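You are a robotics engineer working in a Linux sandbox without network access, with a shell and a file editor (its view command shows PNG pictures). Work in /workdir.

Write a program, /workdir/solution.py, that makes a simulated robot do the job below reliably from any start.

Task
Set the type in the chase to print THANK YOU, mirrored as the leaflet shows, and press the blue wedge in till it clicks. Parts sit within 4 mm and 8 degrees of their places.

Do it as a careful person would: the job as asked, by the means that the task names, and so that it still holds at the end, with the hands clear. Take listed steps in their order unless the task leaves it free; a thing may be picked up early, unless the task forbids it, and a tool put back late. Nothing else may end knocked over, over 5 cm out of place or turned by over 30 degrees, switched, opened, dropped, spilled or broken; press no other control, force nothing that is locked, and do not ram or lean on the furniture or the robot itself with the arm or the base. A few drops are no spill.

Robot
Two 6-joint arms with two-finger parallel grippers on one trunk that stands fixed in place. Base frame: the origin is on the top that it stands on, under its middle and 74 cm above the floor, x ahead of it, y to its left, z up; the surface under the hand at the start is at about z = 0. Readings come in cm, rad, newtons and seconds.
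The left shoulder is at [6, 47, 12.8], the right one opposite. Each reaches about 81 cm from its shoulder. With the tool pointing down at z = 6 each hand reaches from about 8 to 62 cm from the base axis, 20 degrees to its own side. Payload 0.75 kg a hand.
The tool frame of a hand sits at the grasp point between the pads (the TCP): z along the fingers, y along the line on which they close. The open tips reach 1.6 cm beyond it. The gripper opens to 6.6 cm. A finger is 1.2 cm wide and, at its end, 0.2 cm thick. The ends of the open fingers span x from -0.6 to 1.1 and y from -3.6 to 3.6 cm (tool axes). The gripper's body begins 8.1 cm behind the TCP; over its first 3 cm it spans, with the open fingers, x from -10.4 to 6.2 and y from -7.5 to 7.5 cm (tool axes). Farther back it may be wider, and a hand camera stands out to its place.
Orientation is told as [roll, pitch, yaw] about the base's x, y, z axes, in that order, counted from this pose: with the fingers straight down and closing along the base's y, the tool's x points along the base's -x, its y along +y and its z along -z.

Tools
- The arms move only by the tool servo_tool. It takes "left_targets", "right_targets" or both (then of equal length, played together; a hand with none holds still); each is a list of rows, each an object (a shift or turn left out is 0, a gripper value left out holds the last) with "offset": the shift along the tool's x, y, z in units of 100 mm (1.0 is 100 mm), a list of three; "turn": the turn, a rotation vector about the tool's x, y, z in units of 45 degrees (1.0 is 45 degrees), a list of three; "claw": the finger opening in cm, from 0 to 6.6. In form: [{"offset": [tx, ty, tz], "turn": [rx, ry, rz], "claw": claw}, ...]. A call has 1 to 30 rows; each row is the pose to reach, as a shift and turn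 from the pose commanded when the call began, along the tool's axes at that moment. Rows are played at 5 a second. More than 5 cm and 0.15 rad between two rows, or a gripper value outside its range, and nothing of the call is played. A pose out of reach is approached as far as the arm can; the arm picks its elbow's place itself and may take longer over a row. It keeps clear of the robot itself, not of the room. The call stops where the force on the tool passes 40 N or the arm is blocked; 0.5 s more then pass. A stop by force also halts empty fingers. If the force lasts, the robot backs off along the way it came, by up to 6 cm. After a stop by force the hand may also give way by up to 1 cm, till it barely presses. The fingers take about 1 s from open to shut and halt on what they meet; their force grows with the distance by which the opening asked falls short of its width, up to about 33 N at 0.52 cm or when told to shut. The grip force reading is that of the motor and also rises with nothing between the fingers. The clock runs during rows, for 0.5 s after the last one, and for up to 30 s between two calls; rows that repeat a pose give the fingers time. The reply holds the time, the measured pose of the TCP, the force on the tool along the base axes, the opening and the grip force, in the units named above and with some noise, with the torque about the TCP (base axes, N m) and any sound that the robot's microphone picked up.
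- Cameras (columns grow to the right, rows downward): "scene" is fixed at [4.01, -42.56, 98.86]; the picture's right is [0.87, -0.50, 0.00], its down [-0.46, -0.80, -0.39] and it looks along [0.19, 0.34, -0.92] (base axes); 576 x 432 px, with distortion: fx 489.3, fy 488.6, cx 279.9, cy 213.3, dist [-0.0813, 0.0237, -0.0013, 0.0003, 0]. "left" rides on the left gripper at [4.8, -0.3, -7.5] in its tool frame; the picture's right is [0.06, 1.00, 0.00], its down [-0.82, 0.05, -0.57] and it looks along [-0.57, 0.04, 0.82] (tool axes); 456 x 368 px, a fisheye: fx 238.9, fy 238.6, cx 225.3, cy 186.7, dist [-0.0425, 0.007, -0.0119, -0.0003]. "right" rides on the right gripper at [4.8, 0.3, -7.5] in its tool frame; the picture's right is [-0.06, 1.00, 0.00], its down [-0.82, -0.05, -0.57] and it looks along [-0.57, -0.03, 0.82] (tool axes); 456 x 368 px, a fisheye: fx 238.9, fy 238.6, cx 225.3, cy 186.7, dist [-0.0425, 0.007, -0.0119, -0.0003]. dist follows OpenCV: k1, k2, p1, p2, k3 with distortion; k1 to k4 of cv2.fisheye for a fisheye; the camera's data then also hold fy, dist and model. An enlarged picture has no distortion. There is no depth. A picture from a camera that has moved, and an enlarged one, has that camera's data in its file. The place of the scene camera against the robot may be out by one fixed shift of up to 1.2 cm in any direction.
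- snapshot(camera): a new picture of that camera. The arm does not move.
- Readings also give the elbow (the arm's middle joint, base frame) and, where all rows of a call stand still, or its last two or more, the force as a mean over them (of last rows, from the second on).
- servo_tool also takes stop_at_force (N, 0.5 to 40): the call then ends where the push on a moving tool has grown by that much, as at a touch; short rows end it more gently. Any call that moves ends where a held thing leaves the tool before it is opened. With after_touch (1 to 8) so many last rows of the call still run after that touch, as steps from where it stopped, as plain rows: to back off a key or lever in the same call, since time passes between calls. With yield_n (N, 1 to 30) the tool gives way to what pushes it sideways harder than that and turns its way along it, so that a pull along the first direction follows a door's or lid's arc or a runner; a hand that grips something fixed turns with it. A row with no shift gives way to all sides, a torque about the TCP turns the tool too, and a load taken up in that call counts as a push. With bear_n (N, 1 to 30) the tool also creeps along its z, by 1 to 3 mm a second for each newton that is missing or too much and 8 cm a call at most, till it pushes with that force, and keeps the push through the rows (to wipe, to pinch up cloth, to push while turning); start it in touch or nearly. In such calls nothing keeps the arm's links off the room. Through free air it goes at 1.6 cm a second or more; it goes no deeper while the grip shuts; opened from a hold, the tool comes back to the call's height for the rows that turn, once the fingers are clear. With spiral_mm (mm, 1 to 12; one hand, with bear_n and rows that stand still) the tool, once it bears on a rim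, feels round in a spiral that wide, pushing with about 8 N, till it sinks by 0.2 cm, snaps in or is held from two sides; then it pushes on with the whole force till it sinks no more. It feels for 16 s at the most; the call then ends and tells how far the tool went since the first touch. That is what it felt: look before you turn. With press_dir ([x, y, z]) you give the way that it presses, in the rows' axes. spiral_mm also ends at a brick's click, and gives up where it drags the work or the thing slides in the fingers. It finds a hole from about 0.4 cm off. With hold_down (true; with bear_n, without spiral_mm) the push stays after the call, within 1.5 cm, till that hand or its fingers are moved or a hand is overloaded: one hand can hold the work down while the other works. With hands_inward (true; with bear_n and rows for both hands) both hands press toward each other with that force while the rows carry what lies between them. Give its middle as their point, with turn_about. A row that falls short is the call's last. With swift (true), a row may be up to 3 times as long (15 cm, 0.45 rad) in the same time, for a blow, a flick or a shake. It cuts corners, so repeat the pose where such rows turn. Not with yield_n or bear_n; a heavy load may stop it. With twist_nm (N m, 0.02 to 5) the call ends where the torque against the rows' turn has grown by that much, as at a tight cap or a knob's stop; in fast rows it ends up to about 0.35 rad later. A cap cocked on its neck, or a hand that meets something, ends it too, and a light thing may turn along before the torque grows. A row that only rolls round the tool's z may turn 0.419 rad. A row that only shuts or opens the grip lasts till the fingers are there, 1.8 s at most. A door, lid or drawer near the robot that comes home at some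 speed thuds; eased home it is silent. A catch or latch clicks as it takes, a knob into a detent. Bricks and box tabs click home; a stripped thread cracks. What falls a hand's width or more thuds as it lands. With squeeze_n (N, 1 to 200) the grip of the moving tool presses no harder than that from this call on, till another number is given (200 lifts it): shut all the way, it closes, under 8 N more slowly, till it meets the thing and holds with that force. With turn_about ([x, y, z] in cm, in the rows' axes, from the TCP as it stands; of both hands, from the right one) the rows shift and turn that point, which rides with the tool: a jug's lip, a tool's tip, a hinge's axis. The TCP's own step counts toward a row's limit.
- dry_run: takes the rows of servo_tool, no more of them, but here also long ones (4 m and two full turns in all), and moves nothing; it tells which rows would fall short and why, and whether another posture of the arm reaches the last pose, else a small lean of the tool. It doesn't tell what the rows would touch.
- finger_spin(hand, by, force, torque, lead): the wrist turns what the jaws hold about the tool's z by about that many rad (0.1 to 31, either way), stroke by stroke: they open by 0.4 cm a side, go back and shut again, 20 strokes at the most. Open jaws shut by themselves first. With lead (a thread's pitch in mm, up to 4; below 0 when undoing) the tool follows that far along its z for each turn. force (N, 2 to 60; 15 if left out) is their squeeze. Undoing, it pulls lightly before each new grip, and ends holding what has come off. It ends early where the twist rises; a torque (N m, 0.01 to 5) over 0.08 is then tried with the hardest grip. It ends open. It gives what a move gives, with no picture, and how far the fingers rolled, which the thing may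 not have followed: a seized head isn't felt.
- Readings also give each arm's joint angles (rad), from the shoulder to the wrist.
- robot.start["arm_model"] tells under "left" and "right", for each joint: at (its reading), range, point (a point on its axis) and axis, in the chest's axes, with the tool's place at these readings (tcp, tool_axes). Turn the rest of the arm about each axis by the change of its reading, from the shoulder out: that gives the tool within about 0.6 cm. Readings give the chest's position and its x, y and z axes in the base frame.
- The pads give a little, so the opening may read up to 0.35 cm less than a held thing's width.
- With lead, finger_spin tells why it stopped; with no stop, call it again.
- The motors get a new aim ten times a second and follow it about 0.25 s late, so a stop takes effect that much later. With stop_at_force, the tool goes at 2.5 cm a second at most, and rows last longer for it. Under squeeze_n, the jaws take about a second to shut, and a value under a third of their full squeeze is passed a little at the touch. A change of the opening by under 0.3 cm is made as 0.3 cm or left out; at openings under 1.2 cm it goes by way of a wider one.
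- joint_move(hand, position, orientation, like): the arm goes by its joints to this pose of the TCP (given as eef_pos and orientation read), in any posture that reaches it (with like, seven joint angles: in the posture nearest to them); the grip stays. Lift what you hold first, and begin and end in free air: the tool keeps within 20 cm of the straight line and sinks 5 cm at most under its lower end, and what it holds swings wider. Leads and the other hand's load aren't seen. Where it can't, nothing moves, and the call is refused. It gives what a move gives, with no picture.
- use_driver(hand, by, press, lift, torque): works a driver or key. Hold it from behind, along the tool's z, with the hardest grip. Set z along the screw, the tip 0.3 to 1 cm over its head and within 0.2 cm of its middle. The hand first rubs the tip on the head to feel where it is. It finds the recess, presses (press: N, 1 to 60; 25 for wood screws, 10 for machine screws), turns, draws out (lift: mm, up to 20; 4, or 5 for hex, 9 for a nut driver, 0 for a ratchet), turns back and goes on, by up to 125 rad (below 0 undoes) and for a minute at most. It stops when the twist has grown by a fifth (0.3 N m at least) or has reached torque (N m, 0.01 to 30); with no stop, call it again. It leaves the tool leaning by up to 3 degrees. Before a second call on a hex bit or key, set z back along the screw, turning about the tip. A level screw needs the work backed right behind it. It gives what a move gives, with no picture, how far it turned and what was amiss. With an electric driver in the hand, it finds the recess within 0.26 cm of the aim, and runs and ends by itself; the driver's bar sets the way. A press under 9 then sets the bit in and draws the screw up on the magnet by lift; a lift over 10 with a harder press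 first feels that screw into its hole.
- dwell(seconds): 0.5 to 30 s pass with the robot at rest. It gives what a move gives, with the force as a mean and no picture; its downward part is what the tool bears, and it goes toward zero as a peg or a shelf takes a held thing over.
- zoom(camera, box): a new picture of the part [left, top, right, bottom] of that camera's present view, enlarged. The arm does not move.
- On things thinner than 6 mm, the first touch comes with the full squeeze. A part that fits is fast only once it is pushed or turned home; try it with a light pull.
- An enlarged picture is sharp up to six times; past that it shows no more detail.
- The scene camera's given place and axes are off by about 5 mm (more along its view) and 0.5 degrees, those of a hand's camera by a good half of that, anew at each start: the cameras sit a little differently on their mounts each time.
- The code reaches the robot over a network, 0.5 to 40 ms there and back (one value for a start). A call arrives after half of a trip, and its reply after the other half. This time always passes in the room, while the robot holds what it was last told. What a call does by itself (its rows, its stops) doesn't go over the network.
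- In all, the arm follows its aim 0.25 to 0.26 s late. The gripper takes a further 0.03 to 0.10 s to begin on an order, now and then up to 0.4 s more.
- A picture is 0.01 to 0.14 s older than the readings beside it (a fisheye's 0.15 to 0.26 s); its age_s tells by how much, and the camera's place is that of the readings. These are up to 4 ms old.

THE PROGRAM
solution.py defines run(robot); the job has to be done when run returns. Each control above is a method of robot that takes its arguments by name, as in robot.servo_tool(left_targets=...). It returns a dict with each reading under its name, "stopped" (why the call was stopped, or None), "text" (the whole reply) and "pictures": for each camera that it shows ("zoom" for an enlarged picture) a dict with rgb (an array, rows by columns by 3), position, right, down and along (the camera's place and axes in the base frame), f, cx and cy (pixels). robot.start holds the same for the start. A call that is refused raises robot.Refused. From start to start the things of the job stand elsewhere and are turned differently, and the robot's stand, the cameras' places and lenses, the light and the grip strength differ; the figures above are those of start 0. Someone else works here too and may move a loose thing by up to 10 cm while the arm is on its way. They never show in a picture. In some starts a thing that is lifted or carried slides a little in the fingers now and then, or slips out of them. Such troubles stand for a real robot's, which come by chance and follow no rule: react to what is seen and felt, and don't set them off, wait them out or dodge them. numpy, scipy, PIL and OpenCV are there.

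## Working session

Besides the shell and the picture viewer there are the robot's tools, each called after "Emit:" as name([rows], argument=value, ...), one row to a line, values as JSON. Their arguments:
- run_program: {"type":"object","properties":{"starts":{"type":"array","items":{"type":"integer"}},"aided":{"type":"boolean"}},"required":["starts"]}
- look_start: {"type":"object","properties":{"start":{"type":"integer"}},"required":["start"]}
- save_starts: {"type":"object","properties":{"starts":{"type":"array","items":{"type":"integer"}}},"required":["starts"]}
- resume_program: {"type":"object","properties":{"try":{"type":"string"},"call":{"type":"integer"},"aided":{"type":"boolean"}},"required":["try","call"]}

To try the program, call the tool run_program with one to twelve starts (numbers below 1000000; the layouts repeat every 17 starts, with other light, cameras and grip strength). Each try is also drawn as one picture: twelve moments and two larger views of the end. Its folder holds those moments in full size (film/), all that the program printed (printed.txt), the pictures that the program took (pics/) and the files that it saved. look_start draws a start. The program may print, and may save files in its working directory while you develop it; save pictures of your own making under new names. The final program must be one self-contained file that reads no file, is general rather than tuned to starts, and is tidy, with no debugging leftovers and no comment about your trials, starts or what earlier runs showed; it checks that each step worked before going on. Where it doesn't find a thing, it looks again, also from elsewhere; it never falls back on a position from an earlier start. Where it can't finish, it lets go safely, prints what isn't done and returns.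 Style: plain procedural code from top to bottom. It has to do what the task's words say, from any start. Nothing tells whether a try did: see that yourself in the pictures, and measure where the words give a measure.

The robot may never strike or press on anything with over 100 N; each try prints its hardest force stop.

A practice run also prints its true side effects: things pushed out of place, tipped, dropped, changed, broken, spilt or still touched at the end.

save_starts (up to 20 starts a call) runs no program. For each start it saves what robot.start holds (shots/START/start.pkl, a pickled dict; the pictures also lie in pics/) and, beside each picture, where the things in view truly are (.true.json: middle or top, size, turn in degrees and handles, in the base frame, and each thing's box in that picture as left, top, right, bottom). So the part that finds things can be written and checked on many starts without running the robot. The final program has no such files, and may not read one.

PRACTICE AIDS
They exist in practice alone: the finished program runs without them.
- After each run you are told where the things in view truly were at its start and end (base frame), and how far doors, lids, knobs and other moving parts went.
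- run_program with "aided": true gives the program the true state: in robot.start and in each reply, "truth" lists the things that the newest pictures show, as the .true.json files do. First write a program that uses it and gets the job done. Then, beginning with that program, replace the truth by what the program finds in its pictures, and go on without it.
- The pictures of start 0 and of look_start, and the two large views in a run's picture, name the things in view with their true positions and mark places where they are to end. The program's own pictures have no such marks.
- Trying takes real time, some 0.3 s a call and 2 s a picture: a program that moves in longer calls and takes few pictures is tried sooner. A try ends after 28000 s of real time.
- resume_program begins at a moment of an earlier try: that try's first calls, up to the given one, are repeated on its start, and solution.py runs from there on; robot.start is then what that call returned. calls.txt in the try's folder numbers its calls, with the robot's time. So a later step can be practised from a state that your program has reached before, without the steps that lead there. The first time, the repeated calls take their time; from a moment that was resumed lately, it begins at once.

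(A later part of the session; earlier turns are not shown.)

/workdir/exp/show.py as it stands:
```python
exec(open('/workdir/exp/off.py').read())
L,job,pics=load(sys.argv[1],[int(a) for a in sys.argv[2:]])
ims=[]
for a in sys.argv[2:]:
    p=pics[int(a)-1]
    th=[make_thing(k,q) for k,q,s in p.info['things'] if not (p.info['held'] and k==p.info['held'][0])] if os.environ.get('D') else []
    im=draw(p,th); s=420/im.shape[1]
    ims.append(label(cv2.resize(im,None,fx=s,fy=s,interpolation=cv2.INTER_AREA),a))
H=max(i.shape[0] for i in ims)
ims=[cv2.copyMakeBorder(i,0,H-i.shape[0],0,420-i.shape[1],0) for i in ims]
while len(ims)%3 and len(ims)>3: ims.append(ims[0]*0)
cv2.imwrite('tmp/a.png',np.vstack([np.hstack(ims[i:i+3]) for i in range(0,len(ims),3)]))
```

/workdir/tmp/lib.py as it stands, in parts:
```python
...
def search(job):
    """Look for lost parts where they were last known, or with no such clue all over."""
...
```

View /workdir/runs/019_start11/film.png

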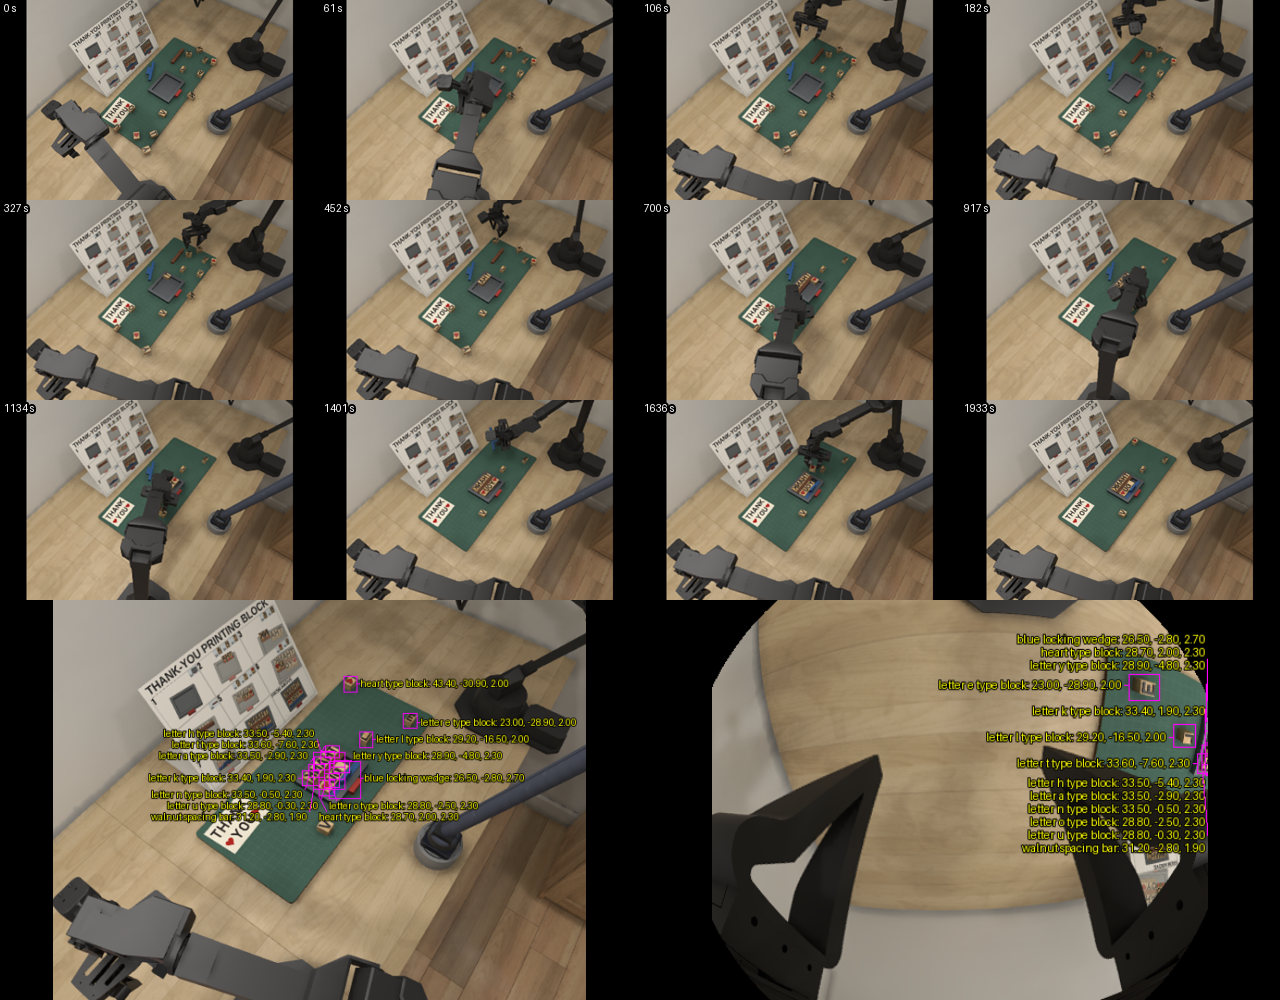

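```bash
cd /workdir; sed -n '133,142p' runs/019_start11/log.txt | cut -c1-420; echo ...; sed -n '176,178p;186,256p' runs/019_start11/log.txt | cut -c1-560
```

```text
[921|c300|p107] inspected U -> U e0.78 p0.98 i0.88 f2.0
[921|c300|p107]     est U [22.52  6.29  1.99] yaw -0.5 lean 0.0 | true [22.58  6.3   2.  ] 0.0 0 [0.8, 3.1] err [-0.06 -0.01 -0.01]
[936|c304|p108] pick U right tilt 0 w3.0 e0.81 p0.99 i0.88 [-0.04  0.14 -0.02]
[942|c307|p108]    closed 2.89 miss [-0.08 -0.14 -0.15 -0.1   0.07 -0.04]
[949|c309|p109]    in hand SLID 1.19/1.30 e0.77 p0.98 i0.89 [ 0.09  2.26 -0.02 -0.03  0.03 -0.19]
[949|c309|p109]     est U [29.27 -0.03  5.97] yaw -90.2 lean 2.1 | true [29.28  0.    6.  ] -90.0 0 [4.8, 7.2] err [-0.01 -0.03 -0.03]
[956|c312|p109]    led to [-0.44 -0.41  0.72] now [-0.39 -0.53  0.69] [ 0.21  0.08 -0.04] F [0.9 0.6 3.9]
[958|c313|p109]    led to [ 0.2  -0.03  0.72] now [ 0.06 -0.11  0.84] [ 0.16  0.23 -0.01] F [ 7.5 18.7 -2.2]
[971|c318|p111] review chase e0.72 [ 0.07 -0.03  0.01  0.  ]
[971|c318|p111]     T(-0.02 -0.09 0 e73 p93 i92) H(0.02 -0.08 0 e73 p94 i92) A(-0.03 -0.07 0 e74 p92 i94) N(0.01 -0.07 0 e72 p92 i91) K(-0.04 -0.05 -0 e69 p94 i90) bar(-0.01 -0.05 0 e74 p91 i0) heart(-0.02 -0.16 0 e73 p98 i96) Y(0.01 -0.15 0 e72 p97 i96) O(-0.07 -0.07 0 e73 p96 i91) U(0.11 -0.02 4 e62 p96 i-5) UNSEATED
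...
[1088|c355|p128]    led to [ 0.2  -0.03  0.19] now [ 0.09 -0.07  0.17] [-0.02  0.32  0.3 ] F [ 7.2 18.2 -1.8]
[1103|c360|p130] review chase e0.74 [-0.05  0.04  0.01  0.  ]
[1103|c360|p130]     T(0.01 -0.08 0 e72 p97 i92) H(0.04 -0.10 -0 e72 p96 i91) A(-0.01 -0.07 0 e73 p95 i94) N(0.03 -0.07 0 e70 p95 i91) K(-0.03 -0.08 -0 e66 p94 i90) bar(-0.09 -0.07 -0 e74 p91 i0) heart(0.01 -0.38 0 e73 p99 i97) Y(0.05 -0.39 0 e72 p98 i95) O(-0.02 -0.40 0 e74 p97 i92) U(-0.00 -0.15 1 e73 p98 i93)
[1153|c377|p135] inspected heart -> heart e0.80 p0.99 i0.94 f2.0
[1153|c377|p135]     est heart [22.5   6.39  1.99] yaw 60.0 lean 0.0 | true [22.48  6.4   2.  ] 60.0 0 [0.8, 3.1] err [ 0.03 -0.02 -0.01]
[1166|c381|p136] pick heart right tilt 0 w3.0 e0.84 p0.99 i0.95 [-0.08  0.11  0.01]
[1172|c384|p136]    closed 2.89 miss [-0.15 -0.3   0.25 -0.12  0.1  -0.05]
[1182|c387|p137]    in hand SLID 1.19/1.26 e0.72 p0.96 i0.95 [-0.04  1.44  0.02  0.14  0.05 -0.17]
[1182|c387|p137]     est heart [29.29  2.42  6.15] yaw -90.1 lean 1.6 | true [29.28  2.4   6.  ] -90.0 0 [4.9, 7.2] err [0.01 0.02 0.15]
[1189|c389|p137]    led to [ 0.1 -0.4  0.7] now [ 0.04 -0.58  0.68] [ 0.07 -0.19 -0.07] F [0.3 0.6 3.4]
[1191|c390|p137]    led to [0.05 0.1  0.7 ] now [-0.01 -0.05  0.67] [-0.11 -0.04 -0.01] F [ -8.2 -15.8  -1.3]
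[1206|c395|p139] review chase e0.73 [-0.02 -0.01  0.   -0.  ]
[1206|c395|p139]     T(0.02 -0.09 0 e70 p97 i90) H(0.04 -0.08 -0 e68 p94 i91) A(-0.03 -0.07 0 e72 p95 i94) N(0.00 -0.08 0 e67 p97 i92) K(-0.05 -0.07 0 e65 p94 i89) bar(-0.04 -0.08 -0 e74 p89 i0) heart(0.01 -0.35 -0 e71 p98 i96) Y(0.04 -0.35 -0 e68 p98 i95) O(-0.01 -0.35 -0 e70 p97 i92) U(0.01 -0.06 0 e76 p98 i94) heart(-0.08 -0.12 -0 e74 p94 i96)
[1206|c395|p139] CHECKPOINT 11_0 call 676
[1212|c397|p141] inspected wedge -> wedge e0.61 p0.93 i0.00 f0.0
[1212|c397|p141]     est wedge [43.54 -5.55  1.58] yaw 112.7 lean 85.4 | true [43.48 -5.6   1.6 ] 116.0 90 [0.8, 2.4] err [ 0.06  0.05 -0.02]
[1216|c398|p142] pick wedge right tilt 5 w3.2 e0.62 p1.00 i0.00 [-0.04  0.03 -0.  ]
[1222|c401|p142]    closed 3.13 miss [ 0.14 -0.03  0.14 -0.06  0.04 -0.04]
[1236|c405|p142] put wedge at [ 40.48 -29.8 ] tilt 3, left 0
[1244|c409|p142] CHECKPOINT 11_1 call 697
[1249|c411|p144] inspected wedge -> wedge e0.64 p0.86 i0.00 f0.0
[1249|c411|p144]     est wedge [ 40.39 -31.39   1.59] yaw -1.5 lean 85.6 | true [ 40.28 -31.3    1.6 ] -1.0 90 [0.8, 2.4] err [ 0.12 -0.1  -0.01]
[1255|c412|p145] pick wedge right tilt 46 w4.4 e0.66 p0.86 i0.00 [0.12 0.09 0.02]
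[1262|c415|p145]    closed 4.29 miss [ 0.49  0.03 -0.3  -0.05 -0.08 -0.11]
[1271|c418|p145] put wedge at [ 40.48 -30.7 ] tilt 40, left 0
[1279|c422|p145] CHECKPOINT 11_2 call 717
[1286|c424|p147] inspected wedge -> wedge e0.69 p0.89 i0.00 f0.0
[1286|c424|p147]     est wedge [ 40.47 -30.42   2.41] yaw 1.2 lean 0.0 | true [ 40.38 -30.5    2.4 ] 1.0 0 [0.8, 4.0] err [0.09 0.08 0.01]
[1290|c425|p148] pick wedge right tilt 0 w4.4 e0.68 p0.87 i0.00 [ 0.02 -0.03  0.  ]
[1296|c428|p148]    closed 4.28 miss [-0.2   0.2   0.37  0.04 -0.02  0.05]
[1305|c431|p148]   reply: ['stopped in row 8 (right hand): the held thing left the tool; the commanded pose is now the measured one']
[1305|c431|p148] TROUBLE the right arm was stopped on its way
[1305|c431|p148] LOST wedge [27.34 -2.71  9.14]
[1308|c433|p148] CHECKPOINT 11_3 call 735
[1334|c440|p152] searched: [('chase', [31.0, -3.0]), ('E', [24.0, -29.0]), ('V', [24.0, 11.0]), ('L', [30.0, -16.0]), ('wedge', [26.0, -2.0])]
[1344|c442|p154] inspected wedge -> wedge e0.61 p0.94 i0.00 f0.0
[1344|c442|p154]     est wedge [25.07 -2.36  3.12] yaw 87.5 lean 99.3 | true [25.08 -2.4   3.  ] -92.0 99 [2.0, 4.1] err [-0.01  0.03  0.12]
[1351|c444|p155] pick wedge right tilt 9 w3.2 e0.67 p0.82 i0.00 [-0.03  0.   -0.02]
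[1358|c447|p155]    closed 3.09 miss [ 0.05  0.1  -0.11  0.03 -0.04 -0.  ]
[1364|c449|p155] put wedge at [ 43.26 -28.15] tilt 0, left 0
[1372|c453|p155] CHECKPOINT 11_4 call 770
[1378|c455|p157] inspected wedge -> wedge e0.66 p0.95 i0.00 f0.0
[1378|c455|p157]     est wedge [ 41.89 -27.22   1.64] yaw 62.6 lean 86.1 | true [ 41.88 -27.3    1.6 ] -120.0 90 [0.8, 2.4] err [0.02 0.08 0.04]
[1387|c457|p158] pick wedge right tilt 46 w4.4 e0.71 p0.93 i0.00 [-0.14  0.01  0.01]
[1393|c460|p158]    closed 4.3 miss [ 0.06 -0.13 -0.34  0.01 -0.06  0.13]
[1407|c464|p158] put wedge at [ 43.48 -27.7 ] tilt 41, left 0
[1415|c468|p158] CHECKPOINT 11_5 call 792
[1421|c470|p160] inspected wedge -> wedge e0.69 p0.89 i0.00 f0.0
[1421|c470|p160]     est wedge [ 43.38 -27.59   2.33] yaw -91.9 lean 0.0 | true [ 43.38 -27.6    2.4 ] 88.0 0 [0.8, 4.0] err [ 0.    0.01 -0.07]
[1424|c471|p161] pick wedge right tilt 0 w4.4 e0.69 p0.90 i0.00 [ 0.01 -0.03  0.01]
[1430|c474|p161]    closed 4.28 miss [-0.04  0.04  0.12 -0.05  0.06 -0.09]
[1436|c476|p163]    in hand SLID 0.75/0.96 e0.60 p0.84 i0.00 [-0.19 -6.13  0.87 -0.15  0.05 -0.17]
[1436|c476|p163]     est wedge [27.14 -2.44  6.8 ] yaw -90.5 lean 8.0 | true [27.28 -2.4   6.8 ] 90.0 5 [4.7, 8.9] err [-0.14 -0.04 -0.  ]
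[1446|c480|p163]    led to [-0.03 -0.15  0.12] now [-0.57 -0.02  1.88] [0.92 1.82 0.05] F [ -5.1 -11.1  16.3]
[1449|c481|p163]    led to [-0.5  -0.15  4.  ] now [-0.45 -0.06  3.92] [-0.12  5.05 -0.14] F [ 5.  14.3 -0.4]
[1449|c481|p165]    in hand SLID 0.71/0.86 e0.56 p0.84 i0.00 [-1.55  2.36  0.62  0.12  0.17 -0.13]
[1449|c481|p165]     est wedge [27.26 -2.59  6.72] yaw -91.1 lean 4.2 | true [27.38 -2.5   6.7 ] 90.0 7 [4.8, 8.6] err [-0.12 -0.09  0.02]
[1458|c484|p165]    led to [-0.03 -0.15  0.12] now [-0.07 -0.18  0.57] [ 0.14  0.27 -0.28] F [ -7.5 -16.3   5.1]
[1460|c485|p165]    led to [-0.08 -0.1  -0.3 ] now [-0.02 -0.07  0.2 ] [ 0.04  0.55 -0.87] F [-3.9 -6.7  9. ]
[1462|c486|p165]    led to [-0.08 -0.1  -0.55] now [-0.04 -0.07  0.19] [ 0.03  0.43 -0.87] F [ -4.6 -12.6   9.9]
[1464|c487|p165]    led to [-0.08 -0.1  -0.8 ] now [-0.05 -0.05  0.15] [ 0.19  0.42 -0.88] F [-3.7 -7.8 14.1]
[1466|c488|p165]    led to [-0.08 -0.1  -1.05] now [-0.06 -0.03  0.15] [ 0.31  0.53 -0.88] F [-1.6 -5.5 18.9]
[1469|c489|p165]   reply: ['heard: snap']
[1469|c489|p165]    led to [-0.08 -0.1  -1.3 ] now [-0.05 -0.06  0.1 ] [ 0.44  0.74 -0.88] F [-1.2 -3.4 23.5]
[1470|c490|p165]    led to [-0.08 -0.1   0.05] now [-0.04 -0.07  0.1 ] [ 0.11 -0.03 -0.78] F [ -5.2 -14.   -2.2]
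[1481|c495|p167] review chase e0.72 [ 0.05 -0.    0.04 -0.  ]
[1481|c495|p167]     T(-0.03 -0.06 0 e75 p93 i89) H(0.01 -0.07 0 e74 p92 i89) A(-0.04 -0.07 0 e72 p92 i91) N(0.00 -0.07 0 e70 p91 i89) K(-0.02 -0.06 -0 e67 p92 i89) bar(-0.09 -0.04 1 e65 p81 i0) heart(-0.25 -0.52 2 e31 p55 i35) UNSEATED Y(-0.17 -0.04 0 e71 p91 i88) O(-0.20 -0.05 0 e69 p92 i85) U(-0.14 -0.08 0 e70 p97 i87) heart(-0.13 -0.12 1 e66 p96 i94) wedge(-0.14 -0.15 1 e55 p66 i0)
[1481|c495|p167] CHECKPOINT 6_1 call 834
[1489|c497|p169] inspected heart -> heart e0.75 p0.98 i0.79 f0.3
[1489|c497|p169]     est heart [29.81 -7.29  2.56] yaw -93.4 lean 90.0 | true [29.88 -7.3   2.6 ] -93.0 90 [1.1, 4.1] err [-0.07  0.01 -0.04]
[1489|c497|p169] TROUBLE no way to move the heart
[1489|c497|p169] CHECKPOINT 6_2 call 840
[1507|c501|p171] inspected heart -> heart e0.77 p0.97 i0.93 f1.0
[1507|c501|p171]     est heart [29.83 -7.24  2.59] yaw -92.9 lean 90.0 | true [29.88 -7.3   2.6 ] -93.0 90 [1.1, 4.1] err [-0.04  0.05 -0.01]
```

```bash
cd /workdir; export OMP_NUM_THREADS=1 OPENBLAS_NUM_THREADS=1; python3 exp/show.py 019_start11 108 109 110 111 148 163 165 166 167
```

```text
(no output)
```

View /workdir/tmp/a.png

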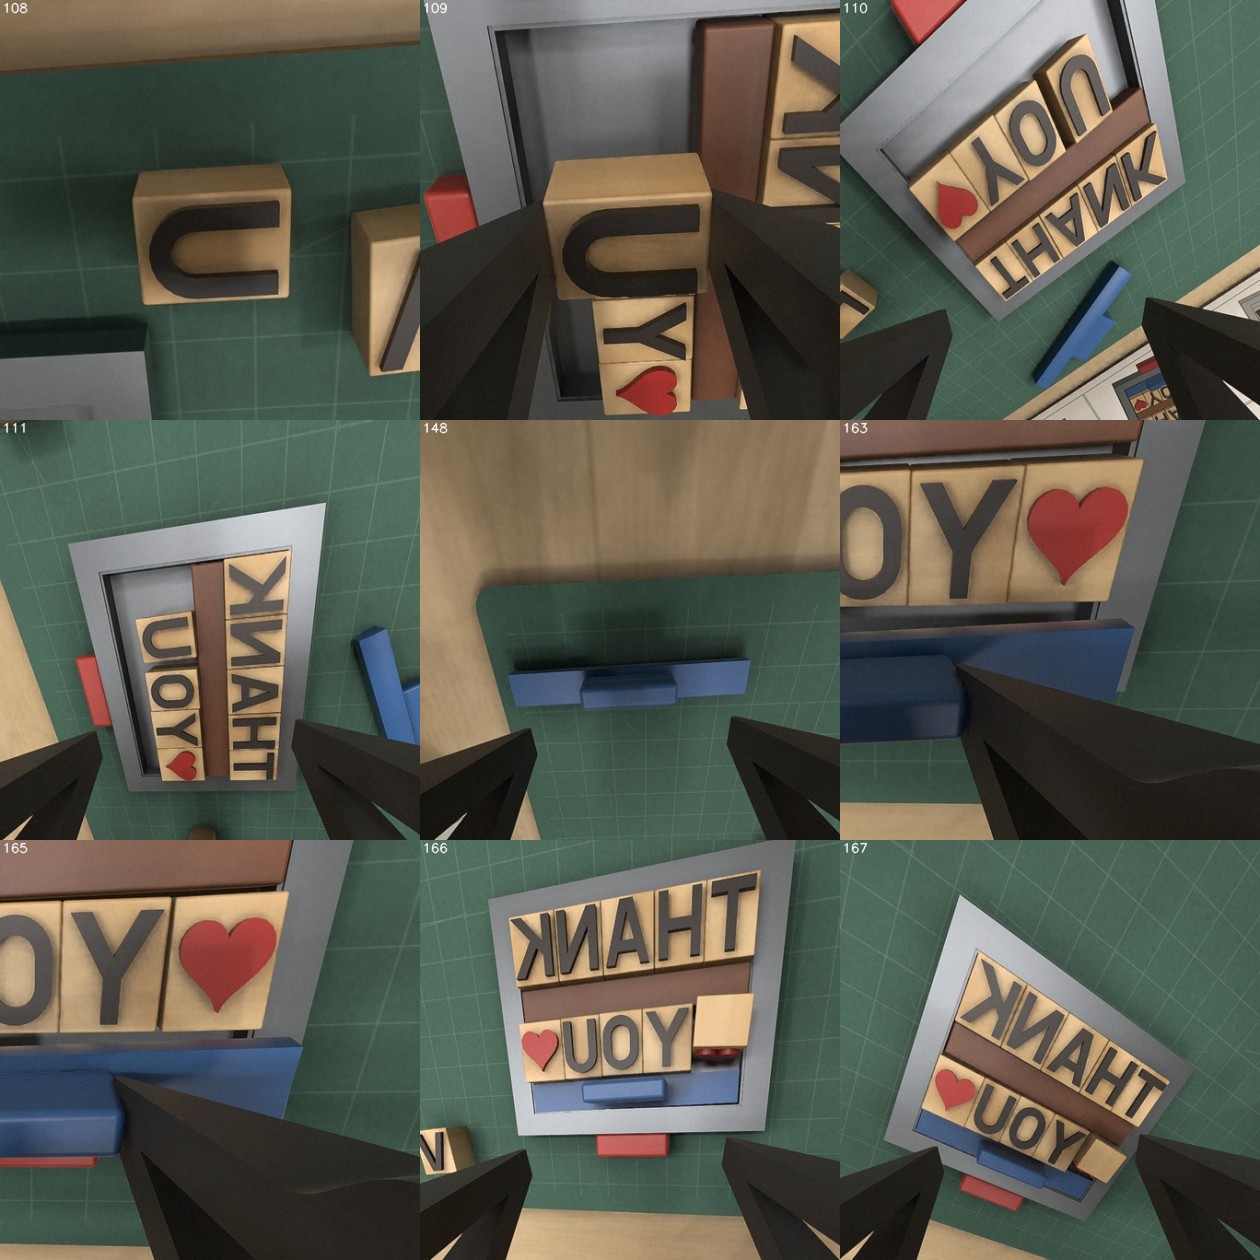

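```bash
cd /workdir; cat > exp/s1.py <<'E'
import re,sys,glob
import numpy as np
np.set_printoptions(precision=2,suppress=True,linewidth=200)
num=lambda s:np.array(re.findall(r'-?\d+\.?\d*(?:e-?\d+)?',s),float)
for d in sys.argv[1:]:
    z=[];out=[];low=None
    for l in open(d+'/log.txt'):
        if 'in hand' in l: z.append(('*' if 'SLID' in l else '')+'%.2f'%num(l[l.rfind('['):])[5])
        if 'led to' in l: low=num(l.split('now')[1])[2]
        if re.search(r'\]     T\(',l):
            m=re.findall(r'(\w+)\((\S+) (\S+) (\S+) e',l)[-1]
            out.append('%s(h%.1f %s %s %s)'%(m[0][:2],low,m[1],m[2],m[3]))
    print(d,' '.join(z)); print('    ',' '.join(out[6:]))
E
python3 exp/s1.py runs/019_* runs/018_start3 runs/018_start5; grep -n -B7 -A3 "TROUBLE" runs/019_start13/log.txt | cut -c1-200
```

```text
runs/019_start10 -0.09 -0.01 -0.14 -0.14 -0.03 -0.11 -0.03 -0.08 -0.06 *-0.03 -0.09 -0.04
     he(h0.5 -0.16 -0.08 0) Y(h0.7 -0.13 -0.09 -0) O(h0.6 -0.09 -0.06 0) U(h0.5 -0.41 -0.12 0) he(h0.7 -0.06 -0.12 -0) we(h0.0 -0.09 -0.16 -0)
runs/019_start11 -0.03 -0.08 *-0.25 -0.08 -0.16 -0.07 -0.06 -0.01 -0.06 *-0.19 *0.08 *-0.17 *-0.17 *-0.13 *-0.10 0.01 -0.02 -0.03 -0.03 -0.01 -0.04 -0.05 -0.01 -0.09 -0.06 -0.03
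     he(h0.6 -0.05 -0.18 -0) Y(h0.5 -0.10 -0.16 -0) O(h0.6 -0.09 -0.06 0) U(h0.8 0.11 -0.02 4) U(h0.2 -0.00 -0.15 1) he(h0.7 -0.08 -0.12 -0) we(h0.1 -0.14 -0.15 1)
runs/019_start12 -0.06 -0.09 -0.06 -0.08 *-0.37 -0.06 -0.11 -0.03 -0.12 -0.16 -0.07 *-0.20
     he(h0.7 -0.22 -0.10 -1) Y(h0.6 -0.07 -0.08 -0) O(h0.7 -0.23 -0.21 -0) U(h0.7 0.01 -0.11 1) he(h0.5 -0.11 -0.12 1) we(h0.1 -0.09 -0.15 0)
runs/019_start13 -0.01 -0.04 -0.01 *-0.13 -0.13 -0.08 -0.01 0.07 -0.05 0.08 -0.03 *0.03
     he(h0.5 -0.07 -0.14 -0) Y(h0.4 -0.12 -0.10 0) O(h0.5 -0.12 -0.09 0) U(h0.4 -0.16 -0.04 0) he(h0.4 -0.06 -0.10 -0) we(h-0.1 -0.10 -0.14 -0)
runs/019_start4 -0.02 0.00 0.01 *0.09 *-0.31 -0.10 -0.02 -0.02 -0.04 *-0.01 0.00 -0.08
     he(h0.4 -0.06 -0.10 -0) Y(h0.4 -0.05 -0.16 1) O(h0.4 -0.10 -0.06 -0) U(h0.4 -0.09 -0.07 0) he(h0.5 -0.07 -0.11 1) we(h-0.0 -0.04 -0.17 0)
runs/019_start7 *0.07 0.04 -0.03 -0.01 -0.02 -0.08 -0.03 -0.01 -0.05 0.03 -0.14 *-0.10
     he(h0.5 0.03 -0.02 0) Y(h0.4 -0.06 -0.10 -0) O(h0.5 -0.05 -0.07 0) U(h0.4 0.01 -0.10 0) he(h0.6 -0.03 -0.12 1) we(h-0.0 -0.10 -0.12 0)
runs/018_start3 0.01 0.03 -0.01 0.07 -0.07 -0.03 -0.14 *0.00 -0.09 0.02 *0.02 -0.06
     he(h0.7 -0.06 -0.19 -0) Y(h0.5 -0.13 -0.11 2) O(h0.7 -0.27 -0.21 0) U(h0.4 -0.12 -0.12 0) he(h0.6 -0.04 -0.08 0) we(h-0.0 -0.10 -0.19 -0)
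runs/018_start5 -0.06 0.01 0.12 -0.03 -0.04 -0.03 -0.15 -0.02 *-0.17 0.08 -0.04 *-0.12
     he(h0.3 -0.07 -0.10 -0) Y(h0.6 -0.07 -0.15 1) O(h0.7 -0.11 -0.14 1) U(h0.2 -0.12 -0.07 0) he(h0.4 -0.06 -0.09 -1) we(h-0.0 -0.13 -0.14 0)
106-[746|c232|p91]    led to [ 0.2  -0.03  0.39] now [ 0.07 -0.08  0.39] [-0.16  0.26 -0.05] F [ 7.4 10.7 -3.1]
107-[758|c237|p93] review chase e0.73 [-0.19 -0.02 -0.04  0.  ]
108-[758|c237|p93]     T(-0.03 -0.09 0 e71 p98 i93) H(0.00 -0.08 0 e67 p99 i92) A(-0.05 -0.08 0 e65 p98 i94) N(-0.00 -0.08 0 e67 p99 i93) K(-0.04 -0.07 0 e60 p97 i91) bar(-0.06 -0.10 -0 e69 p93 i0) he
109-[758|c237|p93] CHECKPOINT 8_0 call 423
110-[776|c241|p95] inspected O -> O e0.70 p0.98 i0.92 f2.0
111-[776|c241|p95]     est O [35.72  8.4   1.96] yaw -44.4 lean 0.0 | true [35.69  8.35  2.  ] 135.0 0 [0.8, 3.1] err [ 0.03  0.04 -0.04]
112-[780|c242|p96] pick O left tilt 0 w3.0 e0.70 p1.00 i0.92 [ 0.02 -0.03  0.03]
113:[780|c242|p96] TROUBLE the left arm does not reach
114-[780|c242|p96] CHECKPOINT 8_1 call 434
115-[786|c244|p98] inspected O -> O e0.70 p0.97 i0.92 f2.0
116-[786|c244|p98]     est O [35.72  8.38  2.  ] yaw 135.5 lean 0.0 | true [35.69  8.35  2.  ] 135.0 0 [0.8, 3.1] err [ 0.02  0.03 -0.  ]
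117-[790|c245|p99] pick O left tilt 0 w3.0 e0.70 p1.00 i0.92 [ 0.03 -0.04  0.02]
118:[790|c245|p99] TROUBLE the left arm does not reach
119-[790|c245|p99] CHECKPOINT 8_2 call 443
120-[796|c247|p101] inspected O -> O e0.70 p0.98 i0.92 f2.0
121-[796|c247|p101]     est O [35.73  8.39  1.97] yaw 135.3 lean 0.0 | true [35.69  8.35  2.  ] 135.0 0 [0.8, 3.1] err [ 0.04  0.04 -0.03]
122-[800|c248|p102] pick O left tilt 0 w3.0 e0.70 p1.00 i0.92 [ 0.06 -0.08  0.03]
123:[800|c248|p102] TROUBLE the left arm does not reach
124-[800|c248|p102] CHECKPOINT 8_3 call 452
125-[807|c250|p104] inspected O -> O e0.70 p0.98 i0.92 f2.0
126-[807|c250|p104]     est O [35.71  8.4   1.97] yaw -44.8 lean 0.0 | true [35.69  8.35  2.  ] 135.0 0 [0.8, 3.1] err [ 0.02  0.05 -0.03]
--
174-[1093|c351|p129]     T(0.00 -0.06 0 e71 p97 i93) H(0.03 -0.06 0 e67 p97 i92) A(-0.03 -0.06 0 e66 p96 i94) N(0.02 -0.06 0 e68 p96 i93) K(-0.05 -0.06 0 e61 p96 i90) bar(-0.05 -0.10 -0 e72 p94 i0) he
175-[1093|c351|p129] CHECKPOINT 11_0 call 612
176-[1102|c353|p131] inspected wedge -> wedge e0.66 p0.92 i0.00 f0.0
177-[1102|c353|p131]     est wedge [ 43.53 -37.84   1.68] yaw 101.4 lean 85.8 | true [ 43.59 -37.95   1.6 ] -80.0 90 [0.8, 2.4] err [-0.06  0.11  0.08]
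178-[1106|c354|p132] pick wedge right tilt 4 w3.2 e0.60 p0.90 i0.00 [-0.01 -0.1  -0.  ]
179-[1112|c357|p132]    closed 3.12 miss [ 0.19  0.01 -0.09 -0.01 -0.03  0.  ]
180-[1115|c358|p132]   reply: ['stopped in row 7 (right hand): the held thing left the tool; the commanded pose is now the measured one']
181:[1115|c358|p132] TROUBLE the part is not in the fingers
182-[1115|c358|p132] LOST wedge [ 43.49 -37.7    6.92]
183-[1121|c362|p132] CHECKPOINT 11_1 call 629
184-[1136|c366|p136] searched: [('chase', [30.0, -18.0]), ('E', [23.0, -44.0]), ('V', [23.0, -5.0]), ('L', [30.0, -32.0]), ('wedge', [44.0, -38.0])]
```

```bash
cd /workdir; export OMP_NUM_THREADS=1 OPENBLAS_NUM_THREADS=1; python3 - <<'E'
import cv2,numpy as np
ims=[cv2.imread('runs/019_start11/dbg%03d.jpg'%i) for i in (142,143,144,145,154,158)]
ims=[cv2.resize(i,(560,560),interpolation=cv2.INTER_CUBIC) for i in ims]
cv2.imwrite('tmp/a.png',np.clip(np.vstack([np.hstack(ims[:3]),np.hstack(ims[3:])])*1.5,0,255).astype('u1'))
E
for s in 4 7 10 12 13; do echo == $s; awk '/CHECKPOINT 11_/{f=1} f' runs/019_start$s/log.txt | grep "led to\|in hand\|snap" | cut -c1-150 | head -5; done
```

```text
== 4
[1201|c385|p131]    in hand kept 1.08/1.08 e0.65 p0.88 i0.00 [-0.35 -1.38 -0.03  0.04  0.01 -0.08]
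[1210|c388|p131]    led to [-0.03 -0.15  0.12] now [ 0.07 -0.18  0.14] [-0.14  0.09  0.  ] F [ 0.7 -6.   9. ]
[1212|c389|p131]    led to [-0.08 -0.1  -0.3 ] now [ 0.08 -0.19  0.11] [-0.15 -0.03  0.  ] F [ 0.3 -9.5 13.7]
[1214|c390|p131]    led to [-0.08 -0.1  -0.55] now [ 0.12 -0.2   0.07] [-0.04 -0.38  0.  ] F [ 0.3 -6.8 16.8]
[1216|c391|p131]    led to [-0.08 -0.1  -0.8 ] now [ 0.15 -0.2   0.05] [-0.11 -0.6   0.01] F [-0.6 -3.7 18.8]
== 7
[1140|c384|p135]    in hand SLID 0.79/0.94 e0.60 p0.85 i0.00 [ 0.38 -5.96  0.49 -0.11  0.02 -0.1 ]
[1148|c387|p135]    led to [-0.03 -0.15  0.12] now [-0.03 -0.09  0.34] [ 0.3   0.36 -0.27] F [ 0.  -0.9  8.6]
[1150|c388|p135]    led to [-0.08 -0.1  -0.3 ] now [-0.09  0.02  0.08] [ 0.55  0.32 -0.24] F [ 0.3 -1.9 12.3]
[1152|c389|p135]    led to [-0.08 -0.1  -0.55] now [-0.11  0.04  0.06] [ 0.56  0.39 -0.13] F [-2.5 -6.3 15.5]
[1154|c390|p135]   reply: ['heard: snap']
== 10
[1158|c377|p135]    in hand kept 0.87/0.90 e0.58 p0.73 i0.00 [ 0.35 -1.77 -0.   -0.04  0.02 -0.04]
[1166|c380|p135]    led to [-0.03 -0.15  0.12] now [-0.11 -0.13  0.29] [-0.05  0.06  0.1 ] F [ -4.3 -10.7   1.7]
[1168|c381|p135]    led to [-0.08 -0.1  -0.3 ] now [-0.12 -0.06  0.12] [0.12 0.34 0.01] F [ 0.9  0.9 12.5]
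[1170|c382|p135]    led to [-0.08 -0.1  -0.55] now [-0.13 -0.05  0.12] [0.35 0.34 0.07] F [-1.1 -2.9 14.6]
[1172|c383|p135]    led to [-0.08 -0.1  -0.8 ] now [-0.15 -0.03  0.11] [ 0.47  0.56 -0.04] F [-3.1 -8.2 16. ]
== 12
[1196|c383|p140]    in hand SLID 0.91/1.01 e0.62 p0.84 i0.00 [ 0.4  -7.55  0.5  -0.28  0.02 -0.2 ]
[1204|c386|p140]    led to [-0.03 -0.15  0.12] now [-0.11 -0.08  0.34] [ 0.41  0.37 -0.31] F [-0.2 -4.2  6.8]
[1206|c387|p140]    led to [-0.08 -0.1  -0.3 ] now [-0.15  0.01  0.25] [ 0.48  0.48 -0.19] F [-3.2 -4.  12.4]
[1208|c388|p140]    led to [-0.08 -0.1  -0.55] now [-0.18  0.04  0.24] [ 0.6   0.6  -0.06] F [-1.5 -1.9 19.5]
[1210|c389|p140]   reply: ['heard: snap']
== 13
[1234|c402|p147]    in hand SLID 0.91/0.98 e0.61 p0.84 i0.00 [-0.42 -6.23  0.66 -0.25  0.04  0.03]
[1243|c405|p147]    led to [-0.03 -0.15  0.12] now [ 0.05 -0.14  0.24] [ 0.08  0.17 -0.31] F [-1.1 -3.7  8. ]
[1245|c406|p147]    led to [-0.08 -0.1  -0.3 ] now [-0.01  0.    0.04] [0.19 0.17 0.03] F [-3.2 -7.6 12.9]
[1247|c407|p147]    led to [-0.08 -0.1  -0.55] now [-0.06  0.02  0.01] [0.37 0.28 0.09] F [-0.8 -1.5 20.2]
[1249|c408|p147]   reply: ['heard: snap']
```

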